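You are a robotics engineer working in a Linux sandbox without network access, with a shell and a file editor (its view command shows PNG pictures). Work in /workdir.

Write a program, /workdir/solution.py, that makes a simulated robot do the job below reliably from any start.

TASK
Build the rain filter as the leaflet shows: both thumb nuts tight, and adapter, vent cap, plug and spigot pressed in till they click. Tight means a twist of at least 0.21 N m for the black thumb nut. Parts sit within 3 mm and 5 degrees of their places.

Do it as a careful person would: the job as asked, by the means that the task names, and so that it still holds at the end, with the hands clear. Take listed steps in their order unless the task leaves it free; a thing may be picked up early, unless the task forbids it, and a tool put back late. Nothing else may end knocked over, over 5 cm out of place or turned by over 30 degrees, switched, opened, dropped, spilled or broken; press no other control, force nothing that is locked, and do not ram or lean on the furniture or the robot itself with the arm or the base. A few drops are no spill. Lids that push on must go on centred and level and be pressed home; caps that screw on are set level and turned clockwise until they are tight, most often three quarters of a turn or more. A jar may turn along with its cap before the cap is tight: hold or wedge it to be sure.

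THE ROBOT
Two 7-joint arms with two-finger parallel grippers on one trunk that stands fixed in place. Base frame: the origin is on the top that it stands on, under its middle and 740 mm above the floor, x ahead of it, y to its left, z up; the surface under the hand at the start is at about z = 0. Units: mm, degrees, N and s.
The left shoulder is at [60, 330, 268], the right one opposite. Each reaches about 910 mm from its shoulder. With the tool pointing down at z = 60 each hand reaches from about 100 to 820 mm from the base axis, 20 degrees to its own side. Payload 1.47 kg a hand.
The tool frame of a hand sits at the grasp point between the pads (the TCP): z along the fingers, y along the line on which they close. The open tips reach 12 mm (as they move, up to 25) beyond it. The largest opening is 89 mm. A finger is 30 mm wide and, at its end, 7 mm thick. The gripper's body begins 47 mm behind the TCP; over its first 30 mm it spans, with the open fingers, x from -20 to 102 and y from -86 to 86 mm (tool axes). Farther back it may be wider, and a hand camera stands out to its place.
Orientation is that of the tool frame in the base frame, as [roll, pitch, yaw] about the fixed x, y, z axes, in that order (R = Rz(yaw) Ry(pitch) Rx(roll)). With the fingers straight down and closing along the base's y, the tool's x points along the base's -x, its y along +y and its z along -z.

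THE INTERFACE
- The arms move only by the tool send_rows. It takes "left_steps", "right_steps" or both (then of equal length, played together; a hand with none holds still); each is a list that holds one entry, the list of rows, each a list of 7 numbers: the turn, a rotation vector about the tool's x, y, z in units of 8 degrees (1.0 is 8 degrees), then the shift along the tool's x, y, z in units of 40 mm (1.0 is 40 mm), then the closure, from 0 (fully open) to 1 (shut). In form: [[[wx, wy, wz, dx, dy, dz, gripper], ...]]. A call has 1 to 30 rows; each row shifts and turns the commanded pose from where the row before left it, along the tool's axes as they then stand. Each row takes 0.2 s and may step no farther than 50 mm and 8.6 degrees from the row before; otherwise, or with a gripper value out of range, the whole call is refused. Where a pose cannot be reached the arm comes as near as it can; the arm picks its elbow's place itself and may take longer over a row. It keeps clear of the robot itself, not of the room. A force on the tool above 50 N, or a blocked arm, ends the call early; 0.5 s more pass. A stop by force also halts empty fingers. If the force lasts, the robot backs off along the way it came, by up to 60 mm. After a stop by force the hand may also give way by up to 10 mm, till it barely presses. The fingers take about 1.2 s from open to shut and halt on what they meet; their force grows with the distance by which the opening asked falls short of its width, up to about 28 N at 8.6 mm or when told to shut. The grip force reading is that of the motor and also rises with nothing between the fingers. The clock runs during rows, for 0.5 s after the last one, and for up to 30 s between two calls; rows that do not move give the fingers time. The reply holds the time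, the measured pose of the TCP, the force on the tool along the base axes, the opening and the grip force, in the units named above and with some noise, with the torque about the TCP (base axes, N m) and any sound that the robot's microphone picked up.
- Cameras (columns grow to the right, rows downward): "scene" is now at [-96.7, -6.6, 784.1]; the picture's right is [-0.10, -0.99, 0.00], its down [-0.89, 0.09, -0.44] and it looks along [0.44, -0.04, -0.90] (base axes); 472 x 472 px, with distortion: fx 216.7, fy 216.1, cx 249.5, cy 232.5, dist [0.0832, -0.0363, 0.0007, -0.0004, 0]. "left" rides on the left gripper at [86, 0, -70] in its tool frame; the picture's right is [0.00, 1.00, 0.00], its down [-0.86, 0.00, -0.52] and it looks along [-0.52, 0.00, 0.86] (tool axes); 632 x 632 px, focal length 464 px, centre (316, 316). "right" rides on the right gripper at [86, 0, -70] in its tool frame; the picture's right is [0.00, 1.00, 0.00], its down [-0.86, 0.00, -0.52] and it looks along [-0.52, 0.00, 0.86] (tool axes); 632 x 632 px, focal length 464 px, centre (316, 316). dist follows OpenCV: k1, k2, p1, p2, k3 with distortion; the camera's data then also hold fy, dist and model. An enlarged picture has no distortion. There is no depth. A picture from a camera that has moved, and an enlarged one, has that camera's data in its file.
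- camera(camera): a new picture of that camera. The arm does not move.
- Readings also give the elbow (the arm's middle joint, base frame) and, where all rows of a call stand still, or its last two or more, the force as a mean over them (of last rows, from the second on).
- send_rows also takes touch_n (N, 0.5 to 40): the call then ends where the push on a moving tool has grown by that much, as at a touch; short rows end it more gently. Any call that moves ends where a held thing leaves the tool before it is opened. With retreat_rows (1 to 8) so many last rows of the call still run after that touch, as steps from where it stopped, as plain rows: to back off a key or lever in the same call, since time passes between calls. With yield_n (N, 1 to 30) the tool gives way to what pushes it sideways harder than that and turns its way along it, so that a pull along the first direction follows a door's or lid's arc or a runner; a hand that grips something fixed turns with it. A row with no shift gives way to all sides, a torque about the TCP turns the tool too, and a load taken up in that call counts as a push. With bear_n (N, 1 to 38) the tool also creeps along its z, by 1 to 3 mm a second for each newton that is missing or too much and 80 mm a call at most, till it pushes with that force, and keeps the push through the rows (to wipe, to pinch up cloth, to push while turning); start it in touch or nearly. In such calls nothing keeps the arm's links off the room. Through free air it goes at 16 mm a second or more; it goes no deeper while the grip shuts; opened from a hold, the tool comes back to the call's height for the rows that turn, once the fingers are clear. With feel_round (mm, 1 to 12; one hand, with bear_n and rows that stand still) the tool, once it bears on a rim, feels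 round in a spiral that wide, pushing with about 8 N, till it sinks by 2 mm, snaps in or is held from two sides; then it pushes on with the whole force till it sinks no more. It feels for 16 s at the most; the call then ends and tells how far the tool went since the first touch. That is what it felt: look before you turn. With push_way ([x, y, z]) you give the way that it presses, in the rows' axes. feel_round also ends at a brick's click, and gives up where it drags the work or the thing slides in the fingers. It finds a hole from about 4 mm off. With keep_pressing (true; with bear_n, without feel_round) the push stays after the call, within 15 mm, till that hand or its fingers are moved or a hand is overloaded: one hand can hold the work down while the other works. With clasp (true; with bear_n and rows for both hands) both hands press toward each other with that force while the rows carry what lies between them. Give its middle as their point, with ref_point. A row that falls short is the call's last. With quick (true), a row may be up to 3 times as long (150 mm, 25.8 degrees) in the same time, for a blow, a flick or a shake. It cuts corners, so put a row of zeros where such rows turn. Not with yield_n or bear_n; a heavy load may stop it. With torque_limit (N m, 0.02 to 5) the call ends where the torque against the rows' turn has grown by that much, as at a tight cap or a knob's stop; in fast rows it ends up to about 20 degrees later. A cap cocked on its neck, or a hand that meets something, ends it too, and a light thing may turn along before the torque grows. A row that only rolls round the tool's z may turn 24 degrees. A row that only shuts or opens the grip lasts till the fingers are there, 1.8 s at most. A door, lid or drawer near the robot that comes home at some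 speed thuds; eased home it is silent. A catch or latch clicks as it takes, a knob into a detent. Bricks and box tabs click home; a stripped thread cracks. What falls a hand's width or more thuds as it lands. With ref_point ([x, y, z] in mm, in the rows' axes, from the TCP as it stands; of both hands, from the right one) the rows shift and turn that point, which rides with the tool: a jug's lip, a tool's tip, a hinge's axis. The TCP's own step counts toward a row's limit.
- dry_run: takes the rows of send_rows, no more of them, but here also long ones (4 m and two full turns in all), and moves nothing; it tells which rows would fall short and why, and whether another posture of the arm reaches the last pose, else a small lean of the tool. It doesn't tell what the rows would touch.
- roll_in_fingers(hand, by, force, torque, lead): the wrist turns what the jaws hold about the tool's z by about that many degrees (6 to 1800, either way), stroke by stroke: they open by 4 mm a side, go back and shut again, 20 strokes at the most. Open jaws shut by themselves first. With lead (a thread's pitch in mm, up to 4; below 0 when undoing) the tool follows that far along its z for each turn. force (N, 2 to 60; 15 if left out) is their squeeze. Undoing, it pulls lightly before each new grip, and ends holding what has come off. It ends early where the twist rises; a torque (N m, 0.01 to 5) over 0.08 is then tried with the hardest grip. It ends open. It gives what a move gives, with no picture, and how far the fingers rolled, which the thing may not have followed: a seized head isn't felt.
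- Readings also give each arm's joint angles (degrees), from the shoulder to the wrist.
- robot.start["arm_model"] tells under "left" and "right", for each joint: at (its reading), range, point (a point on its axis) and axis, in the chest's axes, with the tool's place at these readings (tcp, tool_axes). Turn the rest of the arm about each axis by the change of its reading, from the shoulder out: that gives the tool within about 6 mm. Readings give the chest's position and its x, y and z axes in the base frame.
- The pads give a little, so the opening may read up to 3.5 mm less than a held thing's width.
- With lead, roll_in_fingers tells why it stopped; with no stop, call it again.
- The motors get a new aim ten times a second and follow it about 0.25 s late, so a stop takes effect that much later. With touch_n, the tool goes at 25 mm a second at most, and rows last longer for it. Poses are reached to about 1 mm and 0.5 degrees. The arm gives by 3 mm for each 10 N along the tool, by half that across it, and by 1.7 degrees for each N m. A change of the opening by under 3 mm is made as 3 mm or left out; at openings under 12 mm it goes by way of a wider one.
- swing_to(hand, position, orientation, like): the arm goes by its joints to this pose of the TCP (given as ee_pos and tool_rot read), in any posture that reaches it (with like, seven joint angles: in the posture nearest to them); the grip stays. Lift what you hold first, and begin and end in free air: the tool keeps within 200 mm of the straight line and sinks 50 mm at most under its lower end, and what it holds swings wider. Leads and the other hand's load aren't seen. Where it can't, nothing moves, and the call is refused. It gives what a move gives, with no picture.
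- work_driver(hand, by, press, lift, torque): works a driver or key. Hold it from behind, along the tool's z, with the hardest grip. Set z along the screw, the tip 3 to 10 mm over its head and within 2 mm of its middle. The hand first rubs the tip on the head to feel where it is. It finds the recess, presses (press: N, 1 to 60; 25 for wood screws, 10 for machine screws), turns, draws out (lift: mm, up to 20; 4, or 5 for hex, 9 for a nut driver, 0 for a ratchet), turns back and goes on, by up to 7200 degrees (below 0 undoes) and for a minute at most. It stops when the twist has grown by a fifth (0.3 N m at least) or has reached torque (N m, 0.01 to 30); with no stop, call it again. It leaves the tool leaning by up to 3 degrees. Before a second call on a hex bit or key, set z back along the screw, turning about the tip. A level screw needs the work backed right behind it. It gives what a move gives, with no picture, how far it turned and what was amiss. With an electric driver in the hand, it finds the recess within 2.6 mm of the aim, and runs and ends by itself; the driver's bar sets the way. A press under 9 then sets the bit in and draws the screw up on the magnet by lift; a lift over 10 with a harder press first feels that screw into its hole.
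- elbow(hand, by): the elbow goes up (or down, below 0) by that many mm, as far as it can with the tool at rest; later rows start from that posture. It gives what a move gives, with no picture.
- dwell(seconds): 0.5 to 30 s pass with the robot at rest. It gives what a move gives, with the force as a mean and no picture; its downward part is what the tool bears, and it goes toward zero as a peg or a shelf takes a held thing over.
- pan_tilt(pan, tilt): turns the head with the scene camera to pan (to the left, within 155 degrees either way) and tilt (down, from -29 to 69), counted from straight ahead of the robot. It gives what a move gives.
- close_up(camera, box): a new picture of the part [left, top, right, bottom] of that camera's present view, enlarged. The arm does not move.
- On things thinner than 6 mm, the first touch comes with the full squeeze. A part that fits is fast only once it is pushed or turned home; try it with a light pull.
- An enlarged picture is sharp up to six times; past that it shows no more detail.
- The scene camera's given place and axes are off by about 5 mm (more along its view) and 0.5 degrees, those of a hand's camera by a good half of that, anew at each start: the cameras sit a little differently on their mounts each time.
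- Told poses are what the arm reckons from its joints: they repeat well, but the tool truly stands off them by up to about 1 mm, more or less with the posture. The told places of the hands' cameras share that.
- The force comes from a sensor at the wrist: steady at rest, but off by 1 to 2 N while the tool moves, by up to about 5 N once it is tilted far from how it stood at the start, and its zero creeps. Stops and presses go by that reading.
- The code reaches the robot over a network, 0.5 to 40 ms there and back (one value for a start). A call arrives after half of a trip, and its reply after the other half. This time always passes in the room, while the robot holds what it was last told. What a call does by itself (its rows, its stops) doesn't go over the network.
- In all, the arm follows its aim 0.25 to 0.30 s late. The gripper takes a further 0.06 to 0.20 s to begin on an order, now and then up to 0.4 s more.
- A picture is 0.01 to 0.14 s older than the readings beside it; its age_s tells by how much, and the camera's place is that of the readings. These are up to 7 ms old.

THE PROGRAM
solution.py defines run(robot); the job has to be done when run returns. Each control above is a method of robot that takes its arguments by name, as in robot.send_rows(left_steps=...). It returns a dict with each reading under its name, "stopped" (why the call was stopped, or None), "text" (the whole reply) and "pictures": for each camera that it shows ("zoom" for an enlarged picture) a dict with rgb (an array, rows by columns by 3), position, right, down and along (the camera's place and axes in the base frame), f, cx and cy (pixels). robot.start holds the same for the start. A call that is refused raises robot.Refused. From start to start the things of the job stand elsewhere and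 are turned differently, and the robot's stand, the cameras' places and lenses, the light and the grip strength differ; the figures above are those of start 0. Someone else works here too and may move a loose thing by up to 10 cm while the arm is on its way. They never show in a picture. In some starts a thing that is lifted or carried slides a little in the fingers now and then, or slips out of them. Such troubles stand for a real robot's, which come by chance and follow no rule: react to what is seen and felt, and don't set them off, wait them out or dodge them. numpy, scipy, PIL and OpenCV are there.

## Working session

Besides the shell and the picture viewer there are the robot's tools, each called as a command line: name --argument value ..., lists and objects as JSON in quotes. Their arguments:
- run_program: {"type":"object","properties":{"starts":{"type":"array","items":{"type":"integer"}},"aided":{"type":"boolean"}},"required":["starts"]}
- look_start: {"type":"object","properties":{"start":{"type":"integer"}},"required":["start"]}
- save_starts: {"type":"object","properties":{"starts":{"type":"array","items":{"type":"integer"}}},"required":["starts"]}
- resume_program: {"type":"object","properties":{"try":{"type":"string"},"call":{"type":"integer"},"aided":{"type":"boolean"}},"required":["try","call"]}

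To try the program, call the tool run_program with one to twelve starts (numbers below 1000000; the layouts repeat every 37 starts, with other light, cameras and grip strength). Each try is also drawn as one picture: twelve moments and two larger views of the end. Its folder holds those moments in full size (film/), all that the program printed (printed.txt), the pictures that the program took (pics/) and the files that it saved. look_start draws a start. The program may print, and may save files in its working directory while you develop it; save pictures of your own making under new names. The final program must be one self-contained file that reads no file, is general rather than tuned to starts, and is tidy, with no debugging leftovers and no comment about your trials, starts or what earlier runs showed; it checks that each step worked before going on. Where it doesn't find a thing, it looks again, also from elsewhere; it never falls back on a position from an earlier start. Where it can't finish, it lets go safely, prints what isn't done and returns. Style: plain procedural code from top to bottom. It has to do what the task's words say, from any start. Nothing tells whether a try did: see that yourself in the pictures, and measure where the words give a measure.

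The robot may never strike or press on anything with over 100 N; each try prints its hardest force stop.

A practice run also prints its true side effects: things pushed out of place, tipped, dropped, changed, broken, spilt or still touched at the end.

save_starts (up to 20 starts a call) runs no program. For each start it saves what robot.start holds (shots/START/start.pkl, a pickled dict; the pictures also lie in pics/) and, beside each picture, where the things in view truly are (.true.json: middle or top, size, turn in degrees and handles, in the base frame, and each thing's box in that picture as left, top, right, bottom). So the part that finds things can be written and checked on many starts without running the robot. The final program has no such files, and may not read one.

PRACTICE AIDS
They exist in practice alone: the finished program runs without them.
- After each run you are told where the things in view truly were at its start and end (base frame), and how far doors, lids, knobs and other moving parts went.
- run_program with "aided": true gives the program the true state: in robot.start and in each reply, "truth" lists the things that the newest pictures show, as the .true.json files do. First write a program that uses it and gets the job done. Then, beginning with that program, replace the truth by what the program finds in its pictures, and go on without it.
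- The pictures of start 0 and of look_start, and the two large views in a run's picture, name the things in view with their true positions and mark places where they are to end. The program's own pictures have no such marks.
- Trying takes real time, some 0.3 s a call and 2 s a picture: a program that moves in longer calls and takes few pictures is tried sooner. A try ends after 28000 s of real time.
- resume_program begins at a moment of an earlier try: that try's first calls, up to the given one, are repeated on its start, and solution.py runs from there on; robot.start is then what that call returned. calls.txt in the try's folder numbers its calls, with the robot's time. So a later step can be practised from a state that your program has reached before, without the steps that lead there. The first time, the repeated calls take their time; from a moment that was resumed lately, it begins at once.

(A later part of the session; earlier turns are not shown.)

```bash
cd /workdir; ls; ls src dev; wc -l src/*; cat src/a_geometry.py src/b_shapes.py
```

```text
__pycache__
dev
pics
runs
shots
solution.py
src
start0
v
dev:
ba.py
ba1.py
ba1_ctool.pkl
ba1_tool.pkl
ba2.pkl
ba2.py
base0.py
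build.sh
cal0.pkl
cal0l.pkl
calib0.py
data.py
exp1.py
exp2.py
exp3.py
geo.py
lib.py
logger.py
mont.py
mounts.pkl
old10.py
plan_all.py
probe.py
surv.py
t1.py
t2.py
t3.py
t4.py
t5.py
t6.py
t7.py
truth.py

src:
a_geometry.py
b_shapes.py
c_arm.py
d_moves.py
e_grips.py
f_fitting.py
g_looking.py
h_finding.py
  197 src/a_geometry.py
   98 src/b_shapes.py
  102 src/c_arm.py
  189 src/d_moves.py
   97 src/e_grips.py
   99 src/f_fitting.py
   39 src/g_looking.py
  147 src/h_finding.py
  968 total
from types import SimpleNamespace

import cv2
import numpy as np
from scipy import ndimage
from scipy.optimize import least_squares
from scipy.sparse.csgraph import dijkstra
from scipy.spatial.transform import Rotation

UP = np.array([0.0, 0.0, 1.0])


# ---------------------------------------------------------------- poses (4 x 4, mm and degrees)

def frame(place=(0, 0, 0), axes=None):
    pose = np.eye(4)
    pose[:3, 3] = place
    if axes is not None:
        pose[:3, :3] = axes
    return pose


def shift(x=0.0, y=0.0, z=0.0):
    return frame((x, y, z))


def turn(x=0.0, y=0.0, z=0.0):
    """The pose that turns by this rotation vector."""
    return frame(axes=cv2.Rodrigues(np.radians([float(x), float(y), float(z)]))[0])


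def inverse(pose):
    return frame(-pose[:3, :3].T @ pose[:3, 3], pose[:3, :3].T)


def carry(pose, points):
    return np.asarray(points, float) @ pose[:3, :3].T + pose[:3, 3]


def carry_each(poses, points):
    return points @ poses[:, :3, :3].transpose(0, 2, 1) + poses[:, None, :3, 3]


def turn_of(pose):
    return np.degrees(Rotation.from_matrix(pose[:3, :3]).as_rotvec())


def nudged(pose, by):
    """The pose shifted by by[:3] and turned by by[3:], both in its own axes."""
    return pose @ shift(*by[:3]) @ turn(*by[3:])


def unit(v):
    return v / np.maximum(np.linalg.norm(v, axis=-1, keepdims=True), 1e-9)


def heading(v):
    return np.degrees(np.arctan2(v[1], v[0]))


# ---------------------------------------------------------------- shapes: lists of prisms

def prism(half_x, half_y, low, high, corner=0.0, wall=0.0, at=None, edges=True):
    """An upright prism on a rounded rectangle; hollow if it has a wall."""
    at = np.eye(4) if at is None else at
    return dict(half=np.array([half_x, half_y, (high - low) / 2]), corner=corner, wall=wall,
                at=at @ shift(z=(low + high) / 2), edges=edges)


def block(xs, ys, zs, **more):
    middle = shift(np.mean(xs), np.mean(ys))
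    return prism(np.ptp(xs) / 2, np.ptp(ys) / 2, min(zs), max(zs), at=middle, **more)


def rod(radius, low, high, bore=0.0, **more):
    return prism(radius, radius, low, high, radius, radius - bore if bore else 0.0, **more)


def ball(radius, at=None):
    return rod(radius, -radius, radius, at=at, edges="ball")


def placed(shape, pose):
    return [dict(solid, at=pose @ solid["at"]) for solid in shape]


def distance(shape, points):
    """Signed distance of each point from the shape."""
    points = np.asarray(points, np.float32)
    nearest = np.full(points.shape[:-1], 1e3, np.float32)
    for solid in shape:
        at = solid["at"].astype(np.float32)
        local = np.abs((points - at[:3, 3]) @ at[:3, :3]) - solid["half"].astype(np.float32)
        x, y, z = local[..., 0] + solid["corner"], local[..., 1] + solid["corner"], local[..., 2]
        if solid["edges"] == "ball":
            nearest = np.minimum(nearest, np.sqrt(x * x + y * y + (z + solid["corner"]) ** 2) - solid["corner"])
            continue
        side = np.hypot(np.maximum(x, 0), np.maximum(y, 0)) + np.minimum(np.maximum(x, y), 0) - solid["corner"]
        if solid["wall"]:
            side = np.abs(side + solid["wall"] / 2) - solid["wall"] / 2
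        away = np.hypot(np.maximum(side, 0), np.maximum(z, 0)) + np.minimum(np.maximum(side, z), 0)
        nearest = np.minimum(nearest, away)
    return nearest


def clearance(shape, points, radii=0.0, enough=30.0):
    """For each set of points (or balls), its least distance from the shape, up to enough."""
    flat = np.asarray(points, np.float32).reshape(-1, 3)
    gaps = np.full(len(flat), 1e3, np.float32)
    low, high, beyond = flat.min(0), flat.max(0), enough + np.max(radii)
    x, y, z = flat.T.copy()
    for solid in shape:
        middle, reach = solid["at"][:3, 3], np.abs(solid["at"][:3, :3]) @ solid["half"] + beyond
        if (middle + reach > low).all() and (middle - reach < high).all():
            near = np.flatnonzero((np.abs(x - float(middle[0])) < reach[0]) & (np.abs(y - float(middle[1])) < reach[1])
                                  & (np.abs(z - float(middle[2])) < reach[2]))
            gaps[near] = np.minimum(gaps[near], distance([solid], flat[near]))
    return np.minimum((gaps.reshape(np.shape(points)[:-1]) - radii).min(-1), enough)


def loop(half_x, half_y, corner, step):
    """Points and tangents round a rounded rectangle."""
    points, tangents = [], []
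    for k in range(4):
        out = np.array([np.cos(k * np.pi / 2), np.sin(k * np.pi / 2)])
        along = np.array([-out[1], out[0]])
        reach, span = ((half_x, half_y - corner), (half_y, half_x - corner))[k % 2]
        count = int(round(2 * span / step))
        for s in (np.arange(count) + 0.5) / max(count, 1) * 2 - 1:
            points.append(out * reach + along * span * s)
            tangents.append(along)
        count = int(np.ceil(corner * np.pi / 2 / step))
        for a in (np.arange(count) + 0.5) / max(count, 1) * np.pi / 2:
            points.append(out * (reach - corner + corner * np.cos(a)) + along * (span + corner * np.sin(a)))
            tangents.append(along * np.cos(a) - out * np.sin(a))
    return np.reshape(points, (-1, 2)), np.reshape(tangents, (-1, 2))


def outline(shape, eye, step):
    """Points and tangents on the edges of a shape, and on its contours as seen from eye."""
    points, tangents = [], []
    for solid in shape:
        if not solid["edges"]:
            continue
        (half_x, half_y, half_z), corner, wall = solid["half"], solid["corner"], solid["wall"]
        seen_from = carry(inverse(solid["at"]), eye)
        own, ways = [], []
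        if solid["edges"] == "ball":
            far = np.linalg.norm(seen_from)
            ring, way = loop(*[half_x * np.sqrt(1 - (half_x / far) ** 2)] * 3, step)
            across = unit(np.cross(seen_from, [0.6, 0.8, 0.0]))
            plane = np.array([across, np.cross(seen_from / far, across)])
            own, ways = [ring @ plane + seen_from * (half_x / far) ** 2], [way @ plane]
        else:
            for inset in (0.0, wall) if wall else (0.0,):
                ring, way = loop(half_x - inset, half_y - inset, max(corner - inset, 0), step)
                for z in {"top": [half_z], "bottom": [-half_z], "sides": []}.get(solid["edges"], [-half_z, half_z]):
                    own.append(np.c_[ring, np.full(len(ring), z)])
                    ways.append(np.c_[way, np.zeros(len(ring))])
            posts = []
            if corner == 0:
                posts = [(half_x * a, half_y * b) for a in (-1, 1) for b in (-1, 1)]
            elif corner == half_x == half_y and np.hypot(*seen_from[:2]) > corner:
                graze = np.arccos(corner / np.hypot(*seen_from[:2]))
                bearing = np.arctan2(seen_from[1], seen_from[0])
                posts = [(corner * np.cos(a), corner * np.sin(a)) for a in (bearing - graze, bearing + graze)]
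            count = int(round(2 * half_z / step)) if solid["edges"] in (True, "sides") else 0
            for post in posts if count else []:
                own.append(np.c_[np.tile(post, (count, 1)), ((np.arange(count) + 0.5) / count * 2 - 1) * half_z])
                ways.append(np.tile(UP, (count, 1)))
        if own:
            points.append(carry(solid["at"], np.vstack(own)))
            tangents.append(np.vstack(ways) @ solid["at"][:3, :3].T)
    return np.vstack(points), np.vstack(tangents)


def in_sight(points, eye, shape):
    """Which points the shape does not hide from eye."""
    if not len(points):
        return np.zeros(0, bool)
    middle = points.mean(0)
    line = np.linspace(middle, eye, 12)
    beam = np.linspace(np.linalg.norm(points - middle, axis=1).max(), 0, 12) + np.linalg.norm(eye - middle) / 20
    apart = np.linalg.norm(np.array([solid["at"][:3, 3] for solid in shape])[:, None] - line, axis=2) - beam
    shape = [solid for solid, gap in zip(shape, apart.min(1)) if gap < np.linalg.norm(solid["half"])]
    way = unit(eye - points)
    whole = np.linalg.norm(eye - points, axis=1)
    gone = np.full(len(points), 0.6)
    free = np.ones(len(points), bool)
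    for k in range(20):
        active = np.flatnonzero(free & (gone < whole - 5))
        if not len(active):
            break
        gap = distance(shape, points[active] + way[active] * gone[active, None])
        free[active] = gap > -0.08
        gone[active] += np.maximum(gap, 0.6 + 0.25 * k)
    return free


# ---------------------------------------------------------------- what the things look like

RIM = 95.0                     # top of the housing's walls
FLOOR = 20.0                   # its inner floor
BASKET_Y, BALL_Y, STUD_Y = 72.0, -82.0, 138.0
PORTS = {"plug": shift(-61, BASKET_Y, 42) @ turn(y=-90), "spigot": shift(-61, BALL_Y, 60) @ turn(y=-90)}
SLOTS = {"weir plate": 20.0, "coarse screen": -10.0, "fine screen": -40.0}

HOUSING = [prism(49, 114, 0, RIM, wall=4.1, edges="top"), prism(45, 110, 0, FLOOR, edges=False),
           rod(30, 0, 30, 27.7, at=shift(y=BASKET_Y), edges="top"), rod(23.55, 0, 46, 21.2, at=shift(y=BALL_Y), edges="top"),
           *[rod(13, -13, 0, 9.6, at=port, edges="top") for port in PORTS.values()],
           *[block((-11.7, 11.7), (side * 114, side * 149.8), (0, 94.2), edges="top") for side in (-1, 1)],
           *[block((-11.6, 11.6), (side * 150, side * 171.8), (0, 4.4), edges="top") for side in (-1, 1)],
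           *[rod(3.8, RIM, 114.5, at=shift(y=side * STUD_Y), edges="sides") for side in (-1, 1)],
           *[block((side * 39.5, side * 46), (-46.5, 26.5), (0, RIM), edges=False) for side in (-1, 1)]]
LID = [prism(49.2, 114, 0, 5, edges="top"), prism(5.2, 31.6, 5, 26.1, edges="top"), prism(6, 32, 5, 25, edges=False),
       rod(28, 5, 22.2, 25.5, at=shift(y=BASKET_Y), edges="top"), rod(6.4, 5, 17, at=shift(y=BALL_Y), edges="top"),
       *[block((-13.9, 13.9), (side * 114, side * 151.8), (0, 5), edges="top") for side in (-1, 1)],
       *[rod(4.75, 0, 5, at=shift(y=side * STUD_Y), edges="top") for side in (-1, 1)]]
PLATE = [prism(44, 3, 0, 72)]
NUT = [rod(14.65, 4, 16), rod(8, 0, 4), rod(4.3, 0, 16, edges="ends")]
STOPPER = [rod(13, 0, 22), rod(8, -10, 0, edges="sides"), rod(6.7, -13, -10, edges="bottom")]
SHAPES = {
    "housing": HOUSING, "lid": LID, "weir plate": PLATE, "coarse screen": PLATE, "fine screen": PLATE,
    "basket": [rod(28, 58, 72, 25.7), rod(24.3, 0, 8), rod(26, 8, 58, 24, edges=False)],
    "ball": [ball(18)],
    "first nut": NUT, "second nut": NUT,
    "adapter": [prism(40.3, 28.9, 20, 43, 11, 2.6), rod(24.5, 0, 21.5, 20.5), rod(28.5, 20, 23, 22, edges=False),
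                prism(40, 28.6, 20, 23, 11, 6, edges=False), *[block((side * 22, side * 36), (-24, 24), (20, 23), edges=False) for side in (-1, 1)]],
    "vent cap": [rod(12, 0, 19), rod(6.8, 0, 10, edges="bottom")],
    "plug": STOPPER, "spigot": STOPPER + [rod(6.5, 22, 41), rod(3.9, -13, 41, edges="ends")],
    "stand": [prism(47, 100, 0, 50)],
    "rack": [prism(54, 62, 0, 8), *[block((side * 45, side * 53), (-62, 62), (8, 46)) for side in (-1, 1)]],
    "board": [prism(104.8, 69.8, 0, 8, edges="top"), rod(12.5, 8, 13.5, 8.5, at=shift(67.5, 36), edges="top"),
              *[rod(3.5, 8, 16.5, at=shift(5, y), edges="top") for y in (-36, 36)],
              *[block((-85, -52), (y - 2, y + 2), (8, 12.5), edges="top") for y in (-44, -28, 28, 44)]],
    "leaflet": [prism(148, 210, -3, 0, at=turn(y=-63) @ shift(148), edges="top"), block((20, 193), (-210, 210), (0, 30), edges=False)],
}
SHAPES["neighbours"] = [block((-150, 600), (-1400, -455), (0, 45)), block((-150, 600), (-1400, -560), (0, 120)),
                        block((220, 600), (-1400, -470), (0, 270)), block((-300, 600), (400, 1400), (0, 60))]
SHAPES["anything"] = [block((130, 740), (-1400, 1400), (0, 130)), block((220, 740), (-1400, 1400), (0, 275))]
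BENCH = [block((-500, 1500), (-2000, 2000), (-100, 0)), block((735, 900), (-2000, 2000), (0, 1500))]
STAND = [rod(50, 0, 50), rod(36, 50, 85), block((-80, 67), (-32, 32), (80, 103)),
         rod(16, 0, 720, at=shift(-12, 0, 100) @ turn(y=-9)), block((-160, -70), (-45, 45), (740, 830)),
         *[rod(radius, 0, top, at=shift(60, y)) for y in (-330, 330) for radius, top in ((64, 22), (50, 160))]]
ARM_BASES = [rod(radius, low, high, at=shift(60, y)) for y in (-330, 330) for radius, low, high in ((72, 0, 200), (88, 200, 330))]
HAND_HULL = np.array([[0, 0, 0], [105, 0, -80], [-57, 0, -100], [0, 0, -130], *[[x, y, -55] for x in (-15, 15) for y in (-86, 86)]])


def tip_reach(opening):
    """How far the finger tips reach beyond the TCP."""
    return np.sqrt(53 ** 2 - (opening / 2 - 9.6) ** 2) - 28.1


def pad_shape(opening):
    """The finger tips as the hand's camera sees them."""
    solids = []
    for side in (-1, 1):
        at = shift(0, side * opening / 2, tip_reach(opening) - 19.9) @ turn(x=-90 * side)
        solids += [prism(14.65, 18.63, 0, 2, 3, at=at), prism(15.65, 18.3, 2, 7, 1.2, at=at, edges="top")]
    return solids


def finger_shape(opening):
    tip, inner = tip_reach(opening), opening / 2
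    knuckle = np.array([np.interp(opening, (0, 45, 89), (51, 70, 86)), np.interp(opening, (0, 45, 89), (-37, -49, -66))])
    solids = []
    for side in (-1, 1):
        link = (knuckle - (inner + 13, tip - 43)) * (side, 1)
        at = shift(0, side * (inner + 13), tip - 43) @ turn(x=-np.degrees(np.arctan2(link[0], link[1])))
        solids += [block((-15.3, 15.3), (side * inner, side * (inner + 7)), (tip - 41, tip)),
                   block((-9, 9), (side * (inner + 7), side * (inner + 13)), (tip - 41, tip - 10), edges=False),
                   block((-15, 15), (side * (inner + 3), side * (inner + 15)), (-50, tip - 41), edges=False),
                   block((-8, 8), (0, side * 12), (0, np.hypot(*link)), edges=False) | dict(at=at @ shift(0, side * 6, np.hypot(*link) / 2))]
    return solids


def hand_shape(opening):
    return finger_shape(opening) + [prism(26, 52, -85, -47, 10), prism(36, 52, -150, -85, 25), rod(40, -200, -150),
                                    block((-57, -28), (-17, 17), (-119, -79)),
                                    prism(14, 14, -13, 13, at=shift(91, 0, -80) @ turn(y=-31)),
                                    prism(30, 6, -6, 6, at=shift(58, 0, -104) @ turn(y=-31))]


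def skin(shape, step):
    """Points spread over the surface of a shape."""
    points = []
    for solid in shape:
        half_x, half_y, half_z = solid["half"]
        ring = np.vstack([loop(half_x, half_y, solid["corner"], step)[0],
                          [(a * half_x, b * half_y) for a in (-1, 1) for b in (-1, 1)] if not solid["corner"] else np.zeros((0, 2))])
        layers = [np.c_[ring, np.full(len(ring), z)] for z in np.linspace(-half_z, half_z, int(half_z / step) + 2)]
        if solid["edges"] == "ball":
            layers = [unit(layer) * half_x for layer in layers]
        points.append(carry(solid["at"], np.vstack(layers)))
    return np.vstack(points)
```

```bash
cd /workdir; cat src/c_arm.py src/d_moves.py src/e_grips.py
```

```text
# ---------------------------------------------------------------- the arms' geometry

JOINT_MARGIN = np.array([8, 6, 8, 4, 8, 6, 18])
JOINT_WEIGHT = np.array([1, 1.2, 0.8, 0.8, 0.5, 0.5, 0.25])
PARKED = np.array([-150.0, -20, 0, 110, 0, 90, 0])


def chain(arm, angles):
    """For each row of joint angles, how each of the seven links stands against the start."""
    change = np.radians(np.atleast_2d(angles) - arm["at"])
    links, total = [], np.eye(4)
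    for k in range(7):
        cross = np.cross(np.eye(3), arm["axis"][k])
        step = np.tile(np.eye(4), (len(change), 1, 1))
        step[:, :3, :3] += np.sin(change[:, k, None, None]) * cross + (1 - np.cos(change[:, k, None, None])) * (cross @ cross)
        step[:, :3, 3] = arm["point"][k] - step[:, :3, :3] @ arm["point"][k]
        total = total @ step
        links.append(total)
    return np.stack(links, 1)


def tool_poses(arm, angles):
    return chain(arm, angles)[:, 6] @ arm["tool"]


def describe_arm(start, hand):
    """Joint axes and a string of balls that wraps the links, as they stand at the start."""
    model = start["arm_model"][hand]
    chest = frame(start["chest position"], np.transpose(start["chest axes"]))
    point, axis = carry(chest, model["point"]), unit(np.array(model["axis"]) @ chest[:3, :3].T)
    arm = dict(at=np.array(model["at"]), range=np.array(model["range"]), point=point, axis=axis,
               tool=frame(start[hand + "_ee_pos"], Rotation.from_euler("xyz", start[hand + "_tool_rot"], degrees=True).as_matrix()))
    shoulder, top, elbow, wrist, knuckle = point[1], point[2], point[3], point[4], point[6]
    upper, fore = unit(top - shoulder), axis[4] * np.sign(axis[4] @ (wrist - elbow))
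    bend = wrist - fore * (fore @ (wrist - elbow))
    side = 1 if hand == "right" else -1
    shoulder_side, elbow_side, wrist_side = side * axis[1], -side * axis[3], side * axis[5]
    spans = [(0, shoulder - 120 * UP, shoulder, 47),
             (1, shoulder + 80 * shoulder_side, shoulder + 75 * shoulder_side + 70 * upper, 48),
             (1, shoulder + 55 * shoulder_side + 100 * upper, shoulder + 150 * upper, 47),
             (2, shoulder + 190 * upper, elbow, 46),
             (3, elbow + 70 * elbow_side, bend + 60 * elbow_side + 60 * fore, 44),
             (3, bend + 40 * elbow_side + 90 * fore, bend + 140 * fore, 44),
             (4, bend + 180 * fore, wrist - 100 * fore, 42),
             (4, wrist - 70 * fore + 30 * wrist_side, wrist + 45 * wrist_side, 36),
             (5, wrist, knuckle, 42), (5, knuckle, knuckle - 105 * arm["tool"][:3, 2], 42)]
    balls = []
    for link, begin, end, radius in spans:
        for part in np.linspace(0, 1, int(np.linalg.norm(end - begin) / 45) + 2):
            balls.append([link, radius, *(begin + part * (end - begin))])
    balls = np.array(balls)
    arm.update(ball_link=balls[:, 0].astype(int), ball_radius=balls[:, 1], ball_place=balls[:, 2:])
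    return arm


def link_balls(arm, angles):
    links = chain(arm, angles)[:, arm["ball_link"]]
    return np.einsum("nbij,bj->nbi", links[..., :3, :3], arm["ball_place"]) + links[..., :3, 3]


def solve_angles(arm, poses, angles, pull=0.1, rounds=45):
    """From these angles, joint angles that give each pose, and whether they do. A pull keeps the elbow up."""
    angles = np.array(angles, float)
    low, high = arm["range"][:, 0] + JOINT_MARGIN, arm["range"][:, 1] - JOINT_MARGIN
    for k in range(rounds):
        links = chain(arm, angles)
        tools = links[:, 6] @ arm["tool"]
        axes = np.einsum("njab,jb->nja", links[..., :3, :3], arm["axis"])
        points = np.einsum("njab,jb->nja", links[..., :3, :3], arm["point"]) + links[..., :3, 3]
        slopes = np.concatenate([np.cross(axes, tools[:, None, :3, 3] - points) / 250, axes], 2).transpose(0, 2, 1)
        twist = Rotation.from_matrix(poses[:, :3, :3] @ tools[:, :3, :3].transpose(0, 2, 1)).as_rotvec()
        miss = np.c_[(poses[:, :3, 3] - tools[:, :3, 3]) / 250, twist]
        size = np.linalg.norm(miss, axis=1)
        if not np.any(pull) and size.max() < 2e-4:
            break
        drift = -np.radians(angles) * (0, 0, 1, 0, 0.15, 0, 0) * pull * (k < rounds - 10)
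        wanted = miss * np.minimum(1, 0.5 / np.maximum(size, 1e-9))[:, None] - np.einsum("nij,nj->ni", slopes, drift)
        stiffness = slopes @ slopes.transpose(0, 2, 1) + np.eye(6) * (1e-4 + 0.02 * np.minimum(size, 1))[:, None, None]
        step = np.einsum("nij,ni->nj", slopes, np.linalg.solve(stiffness, wanted[..., None])[..., 0]) + drift
        angles = np.clip(angles + np.degrees(step), low, high)
    return angles, size < 1e-3


def first_angles(arm, poses):
    """A rough posture for each pose: facing it, elbow up, the wrist rolled about right."""
    wrists = poses[:, :3, 3] - 250 * poses[:, :3, 2] - arm["point"][1]
    angles = np.tile([0.0, 0, 0, 100, 0, 80, 0], (len(poses), 1))
    angles[:, 0] = np.degrees(np.arctan2(wrists[:, 1], wrists[:, 0])) * np.sign(arm["axis"][0, 2])
    links = chain(arm, angles)[:, 6]
    twist = Rotation.from_matrix(poses[:, :3, :3] @ (links @ arm["tool"])[:, :3, :3].transpose(0, 2, 1)).as_quat(canonical=True)
    along = np.einsum("ni,ni->n", twist[:, :3], links[:, :3, :3] @ arm["axis"][6])
    angles[:, 6] = np.degrees(2 * np.arctan2(along, twist[:, 3]))
    return angles


def awkwardness(arm, angles):
    """A cost for postures near the joints' ends, with the elbow swung out or with the arm stretched."""
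    room = np.minimum(angles - arm["range"][:, 0], arm["range"][:, 1] - angles)
    return ((np.maximum(1 - room / (30, 25, 30, 22, 30, 25, 45), 0) ** 2).sum(-1) * 4
            + (angles[..., 2] / 60) ** 2 + np.maximum(1 - angles[..., 3] / 60, 0) * 4)


# ---------------------------------------------------------------- moving an arm

HANDS = ("left", "right")
OPEN = 88.8


class Trouble(Exception):
    """A step did not work."""


def call(job, control, **arguments):
    job.now = getattr(job.robot, control)(**arguments)
    return job.now


def tool(job, hand):
    return frame(job.now[hand + "_ee_pos"], Rotation.from_euler("xyz", job.now[hand + "_tool_rot"], degrees=True).as_matrix())


def posture(job, hand):
    return np.array(job.now[hand + "_joint angles"], float)


def width(job, hand):
    return job.now[hand + "_grip_width"]


def other(hand):
    return HANDS[hand == "left"]


def room(job, without=()):
    """The shape of everything that stands about."""
    return BENCH + STAND + [solid for name, pose in job.places.items() if name not in without
                            for solid in placed(SHAPES[name], pose)]


def arm_shape(job, hand, angles):
    arm = job.arms[hand]
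    balls = [ball(radius + 12, frame(place)) for radius, place in zip(arm["ball_radius"], link_balls(arm, angles)[0])]
    return balls + placed(hand_shape(OPEN), tool_poses(arm, angles)[0])


def hand_points(opening, step):
    solids = hand_shape(opening)
    return np.vstack([skin(solids[:8], step), skin(solids[8:], 14)])


def link_room(arm, angles, obstacles):
    """How far the links stay from the obstacles, and the hand from the robot itself, in each posture."""
    balls, moving = link_balls(arm, angles), arm["ball_link"] > 0
    inner = arm["ball_link"] < 3
    hull = carry_each(tool_poses(arm, angles), HAND_HULL)
    own = np.linalg.norm(hull[:, :, None] - balls[:, None, inner], axis=-1) - arm["ball_radius"][inner] - 25
    return np.min([clearance(obstacles, balls[:, moving], arm["ball_radius"][moving]), own.min((1, 2)), clearance(ARM_BASES, hull)], 0)


def reach(job, hand, poses, obstacles):
    """For each tool pose, the posture and its cost (infinite where there is none)."""
    arm = job.arms[hand]
    seeds = first_angles(arm, poses)
    seeds = np.vstack([seeds, seeds + (-45, -30, 45, 30, 0, 0, 0), seeds + (45, -30, -45, 30, 0, 0, 0)])
    angles, arrived = solve_angles(arm, np.tile(poses, (3, 1, 1)), seeds, pull=np.repeat([[0.15], [0.0], [0.0]], len(poses), 0))
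    cost = np.full(len(angles), np.inf)
    if arrived.any():
        free = link_room(arm, angles[arrived], obstacles)
        cost[arrived] = np.where(free > 8, awkwardness(arm, angles[arrived]) + (30 - free) / 10, np.inf)
    best = cost.reshape(3, -1).argmin(0) * len(poses) + np.arange(len(poses))
    return angles[best], cost[best]


def follow(job, hand, angles, poses):
    """The postures in which the arm passes through these poses from these angles on, or None."""
    postures = []
    for pose in poses:
        angles, arrived = solve_angles(job.arms[hand], pose[None], np.atleast_2d(angles), pull=0, rounds=25)
        if not arrived[0]:
            return None
        postures.append(angles[0])
    return np.array(postures)


def route(job, hand, goal):
    """Postures that lead clear of everything to the goal posture."""
    arm, begin = job.arms[hand], posture(job, hand)
    name, in_hand = job.held.get(hand, (None, None))
    obstacles = room(job) + arm_shape(job, other(hand), posture(job, other(hand)))
    points = hand_points(width(job, hand), 10)
    if name:
        points = np.vstack([points, carry(in_hand, skin(SHAPES[name], 10))])

    def room_at(angles):
        return np.minimum(link_room(arm, angles, obstacles), clearance(obstacles, carry_each(tool_poses(arm, angles), points)))

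    ends = np.array([begin, goal])
    at_ends, end_poses = room_at(ends), tool_poses(arm, ends)

    def free(angles):
        return room_at(angles) >= np.minimum(18, (at_ends - 1.5 + 0.4 * np.abs(angles[:, None] - ends).max(2)).min(1))

    def open_way(a, b):
        path = np.linspace(a, b, int(np.abs((b - a) * JOINT_WEIGHT).max() / 1.5) + 2)
        return free(path[::5]).all() and free(path).all()

    if open_way(begin, goal):
        return ends
    near = [shift(z=height) @ end_poses for height in (35, 70, 130, 220)] + [end_poses @ shift(z=-back) for back in (40, 90)]
    stops = [solve_angles(arm, poses, ends, pull=0.05)[0] for poses in near] + [ends * (1, 0, 0, 0, 0, 0, 1) + PARKED * (0, 1, 1, 1, 1, 1, 0)]
    stops = np.vstack(stops + [pair.mean(0) for pair in stops])
    stray = np.tile(stops, (4, 1)) + np.random.default_rng(0).normal(0, 7, (4 * len(stops), 7)) / JOINT_WEIGHT
    stops = np.vstack([stops, np.clip(stray, *(arm["range"].T * 0.93))])
    stops = np.vstack([ends, stops[free(stops)]])
    lengths, known = np.linalg.norm((stops[:, None] - stops) * JOINT_WEIGHT, axis=2) + 12, set()
    for attempt in range(500):
        before = dijkstra(lengths, indices=1, return_predecessors=True)[1]
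        order = [0]
        while before[order[-1]] >= 0:
            order.append(before[order[-1]])
        if len(order) == 1:
            break
        for a, b in set(zip(order, order[1:])) - known:
            if not open_way(stops[a], stops[b]):
                lengths[a, b] = lengths[b, a] = 0
                break
            known.add((a, b))
        else:
            return stops[order]
    raise Trouble("no free way for the " + hand + " arm")


def travel(job, hand, goal):
    """Swing the arm through free air to a posture."""
    stops = route(job, hand, goal)
    for begin, end in zip(stops, stops[1:]):
        legs = np.abs((end - begin) / (55, 45, 55, 55, 90, 70, 150)).max()
        for angles in np.linspace(begin, end, int(np.ceil(legs)) + 1)[1:] if legs > 0.005 else []:
            pose = tool_poses(job.arms[hand], angles)[0]
            try:
                reply = call(job, "swing_to", hand=hand, position=pose[:3, 3].tolist(), like=angles.tolist(),
                             orientation=Rotation.from_matrix(pose[:3, :3]).as_euler("xyz", degrees=True).tolist())
            except job.robot.Refused as refusal:
                raise Trouble("the " + hand + " arm would not swing: " + str(refusal))
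            if reply["stopped"]:
                raise Trouble("the " + hand + " arm was stopped: " + reply["stopped"])


def park(job, hand):
    if np.abs(posture(job, hand) - PARKED).max() > 5:
        travel(job, hand, PARKED)


def work_with(job, hand):
    park(job, other(hand))
    job.working = hand


def send(job, hand, rows, **options):
    """Send rows of a turn (degrees) and a shift (mm) each, with the grip as last set."""
    rows = [[*(np.array(row, float) / (8, 8, 8, 40, 40, 40)).tolist(), job.closure[hand]] for row in rows]
    return call(job, "send_rows", **{hand + "_steps": [rows]}, **options)


def rows_to(begin, end, step):
    """Rows that take the tool along a straight line."""
    twist, way = turn_of(inverse(begin) @ end), end[:3, 3] - begin[:3, 3]
    count = int(min(30, max(np.linalg.norm(way) / step, np.linalg.norm(twist) / 6, 0) + 1))
    return [[*twist / count, *(begin @ turn(*twist * k / count))[:3, :3].T @ way / count] for k in range(count)]


def glide(job, hand, pose, step=25.0, **options):
    """Move the tool straight to a pose; tell whether something stopped it."""
    return bool(send(job, hand, rows_to(tool(job, hand), pose, step), **options)["stopped"])


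def settle(job, hand, pose, within=0.25):
    """Bring the tool, in free air, as exactly to a pose as the arm allows."""
    for attempt in range(4):
        left_over = inverse(tool(job, hand)) @ pose
        if np.linalg.norm(left_over[:3, 3]) < within and np.linalg.norm(turn_of(left_over)) < within:
            break
        if send(job, hand, rows_to(tool(job, hand), pose, 25.0) + [[0] * 6])["stopped"]:
            raise Trouble("the " + hand + " hand met something")


def set_grip(job, hand, opening):
    job.closure[hand] = float(np.clip(1 - opening / OPEN, 0, 1))
    return send(job, hand, [[0] * 6])


# ---------------------------------------------------------------- choosing a grip

def grips_at(point, span, leans, depths, spin=0.0, cost=0.0, upright=0.0):
    """Grips on a point of a part: the tool leans about the closing line and the tips go a depth past the point."""
    return [SimpleNamespace(span=span, cost=cost + abs(abs(lean) - upright) / 12 + rank * 0.8, lean=lean,
                            pose=frame(point) @ turn(z=spin) @ turn(x=180) @ turn(y=lean) @ shift(z=depth - tip_reach(span)))
            for lean in leans for rank, depth in enumerate(depths)]


def spins(count):
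    return np.array([turn(z=360 * k / count) for k in range(count)])


def both_ways(*leans):
    return sorted({side * lean for lean in leans for side in (-1, 1)})


LEANS = both_ways(0, 12, 25, 38, 50, 65, 80)
PLATE_GRIPS = grips_at((0, 0, 62), 6, both_ways(0, 12, 25, 38), (8,))
NUT_GRIPS = grips_at((0, 0, 10), 29.4, LEANS, (6, 3, 0))
STOPPER_GRIPS = grips_at((0, 0, 20), 26, (45, 60, 70, 80, 90, 100, -70, -60, -45), (8, 5, 2), upright=80)
GRIPS = {
    "basket": grips_at((0, 0, 64), 56, LEANS, (9, 4)),
    "ball": grips_at((0, 0, 0), 36, (0,), (4,)),
    "weir plate": PLATE_GRIPS, "coarse screen": PLATE_GRIPS, "fine screen": PLATE_GRIPS,
    "lid": [grip for spin in (-90, 90) for grip in grips_at((0, 0, 16), 12, both_ways(0, 12, 25), (9, 4), spin)],
    "first nut": NUT_GRIPS, "second nut": NUT_GRIPS,
    "adapter": grips_at((0, 0, 33), 57.8, LEANS, (11, 5)) + grips_at((0, 0, 33), 80.6, LEANS, (11,), 90, cost=3),
    "vent cap": grips_at((0, 0, 9), 24, LEANS, (5, 2, -1)),
    "plug": STOPPER_GRIPS, "spigot": STOPPER_GRIPS,
}
SYMMETRY = {name: spins(2) if name in SLOTS or name == "adapter" else spins(24) for name in GRIPS}
SYMMETRY["lid"] = spins(1)
SYMMETRY["ball"] = np.array([spin @ turn(y=lean) for spin in spins(24) for lean in both_ways(0, 8, 16, 30)])
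SLACKS = (22.0, 13.0, 7.0)


def hand_options(job, name, pose, grip, obstacles, slacks, way_out=None):
    """The tool poses at which this grip fits on a part at a pose, the widest safe opening for each, and their costs."""
    poses = pose @ SYMMETRY[name] @ grip.pose
    poses = poses[poses[:, 2, 2] < -0.12]
    if not len(poses):
        return poses, np.zeros(0), np.zeros(0)
    margin, opening = np.full(len(poses), -np.inf), np.zeros(len(poses))
    floor, others = obstacles[:1], obstacles[1:]
    shut = carry_each(poses, hand_points(grip.span, 4))
    fits = np.flatnonzero((clearance(floor, shut, enough=8) > 2) & (clearance(others, shut, enough=8) > 1))
    for slack in slacks if len(fits) else []:
        wide = min(grip.span + slack, OPEN)
        points = hand_points(wide, 4)
        free = clearance(others, carry_each(poses[fits], np.vstack([points, points[::3] - (0, 0, 20), points[::3] - (0, 0, 45)])), enough=8)
        if way_out is not None:
            free = np.minimum(free, clearance(others, shut[fits, ::2] + way_out, enough=8))
        free = np.minimum(free, (wide - grip.span) / 2 + 1)
        better = free > margin[fits] + 0.3
        margin[fits[better]], opening[fits[better]] = free[better], wide
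    good = margin > 0.7
    tilt = np.degrees(np.arccos(np.clip(-poses[good, 2, 2], -1, 1)))
    return poses[good], opening[good], 8 / (margin[good] + 0.5) + (tilt / 35) ** 2


def best_option(job, hand, options, obstacles, way_out):
    """The cheapest of these options that the arm can reach and leave again."""
    poses, openings, costs = options
    order = np.argsort(costs)[:48]
    angles, arm_costs = reach(job, hand, poses[order], obstacles)
    totals = costs[order] + arm_costs + np.abs(angles[:, 6]) / 200
    for k in np.argsort(totals)[:min(6, np.isfinite(totals).sum())]:
        pose = poses[order[k]]
        backed = follow(job, hand, angles[k], [pose @ shift(z=-back) for back in (30, 60)])
        lifted = follow(job, hand, angles[k], [frame(way_out * part) @ pose for part in (0.5, 1)])
        if backed is None or lifted is None or link_room(job.arms[hand], np.vstack([backed, lifted]), obstacles).min() < 5:
            continue
        passed = np.array([pose, pose @ shift(z=-60), frame(way_out) @ pose, frame(way_out + 50 * UP) @ pose])
        if clearance(obstacles, carry_each(passed, skin(hand_shape(OPEN)[8:], 14)), enough=5).min() > 3:
            return SimpleNamespace(pose=pose, opening=openings[order[k]], angles=angles[k], cost=totals[k])
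    return None


def plan_move(job, name, now, goal, way_in, hands=HANDS, grips=None):
    """The best hand and grip that take a part from where it is to a goal, which it enters along way_in; or None."""
    obstacles, best = room(job, without=[name]), None
    for grip in sorted(grips or GRIPS[name], key=lambda grip: grip.cost):
        if best and best.cost < grip.cost + 3.5:
            break
        takes = hand_options(job, name, now, grip, obstacles, SLACKS, 40 * UP)
        puts = len(takes[0]) and hand_options(job, name, goal, grip, obstacles, (12.0, 6.0), -way_in / 2)
        for hand in hands if puts and len(puts[0]) else []:
            about = obstacles + arm_shape(job, other(hand), PARKED)
            take = best_option(job, hand, takes, about, 70 * UP)
            put = take and best_option(job, hand, puts, about, -way_in)
            if put and (not best or grip.cost + take.cost + put.cost + (hand != job.working) * 0.7 < best.cost):
                best = SimpleNamespace(hand=hand, grip=grip, take=take, put=put,
                                       cost=grip.cost + take.cost + put.cost + (hand != job.working) * 0.7)
    return best
```

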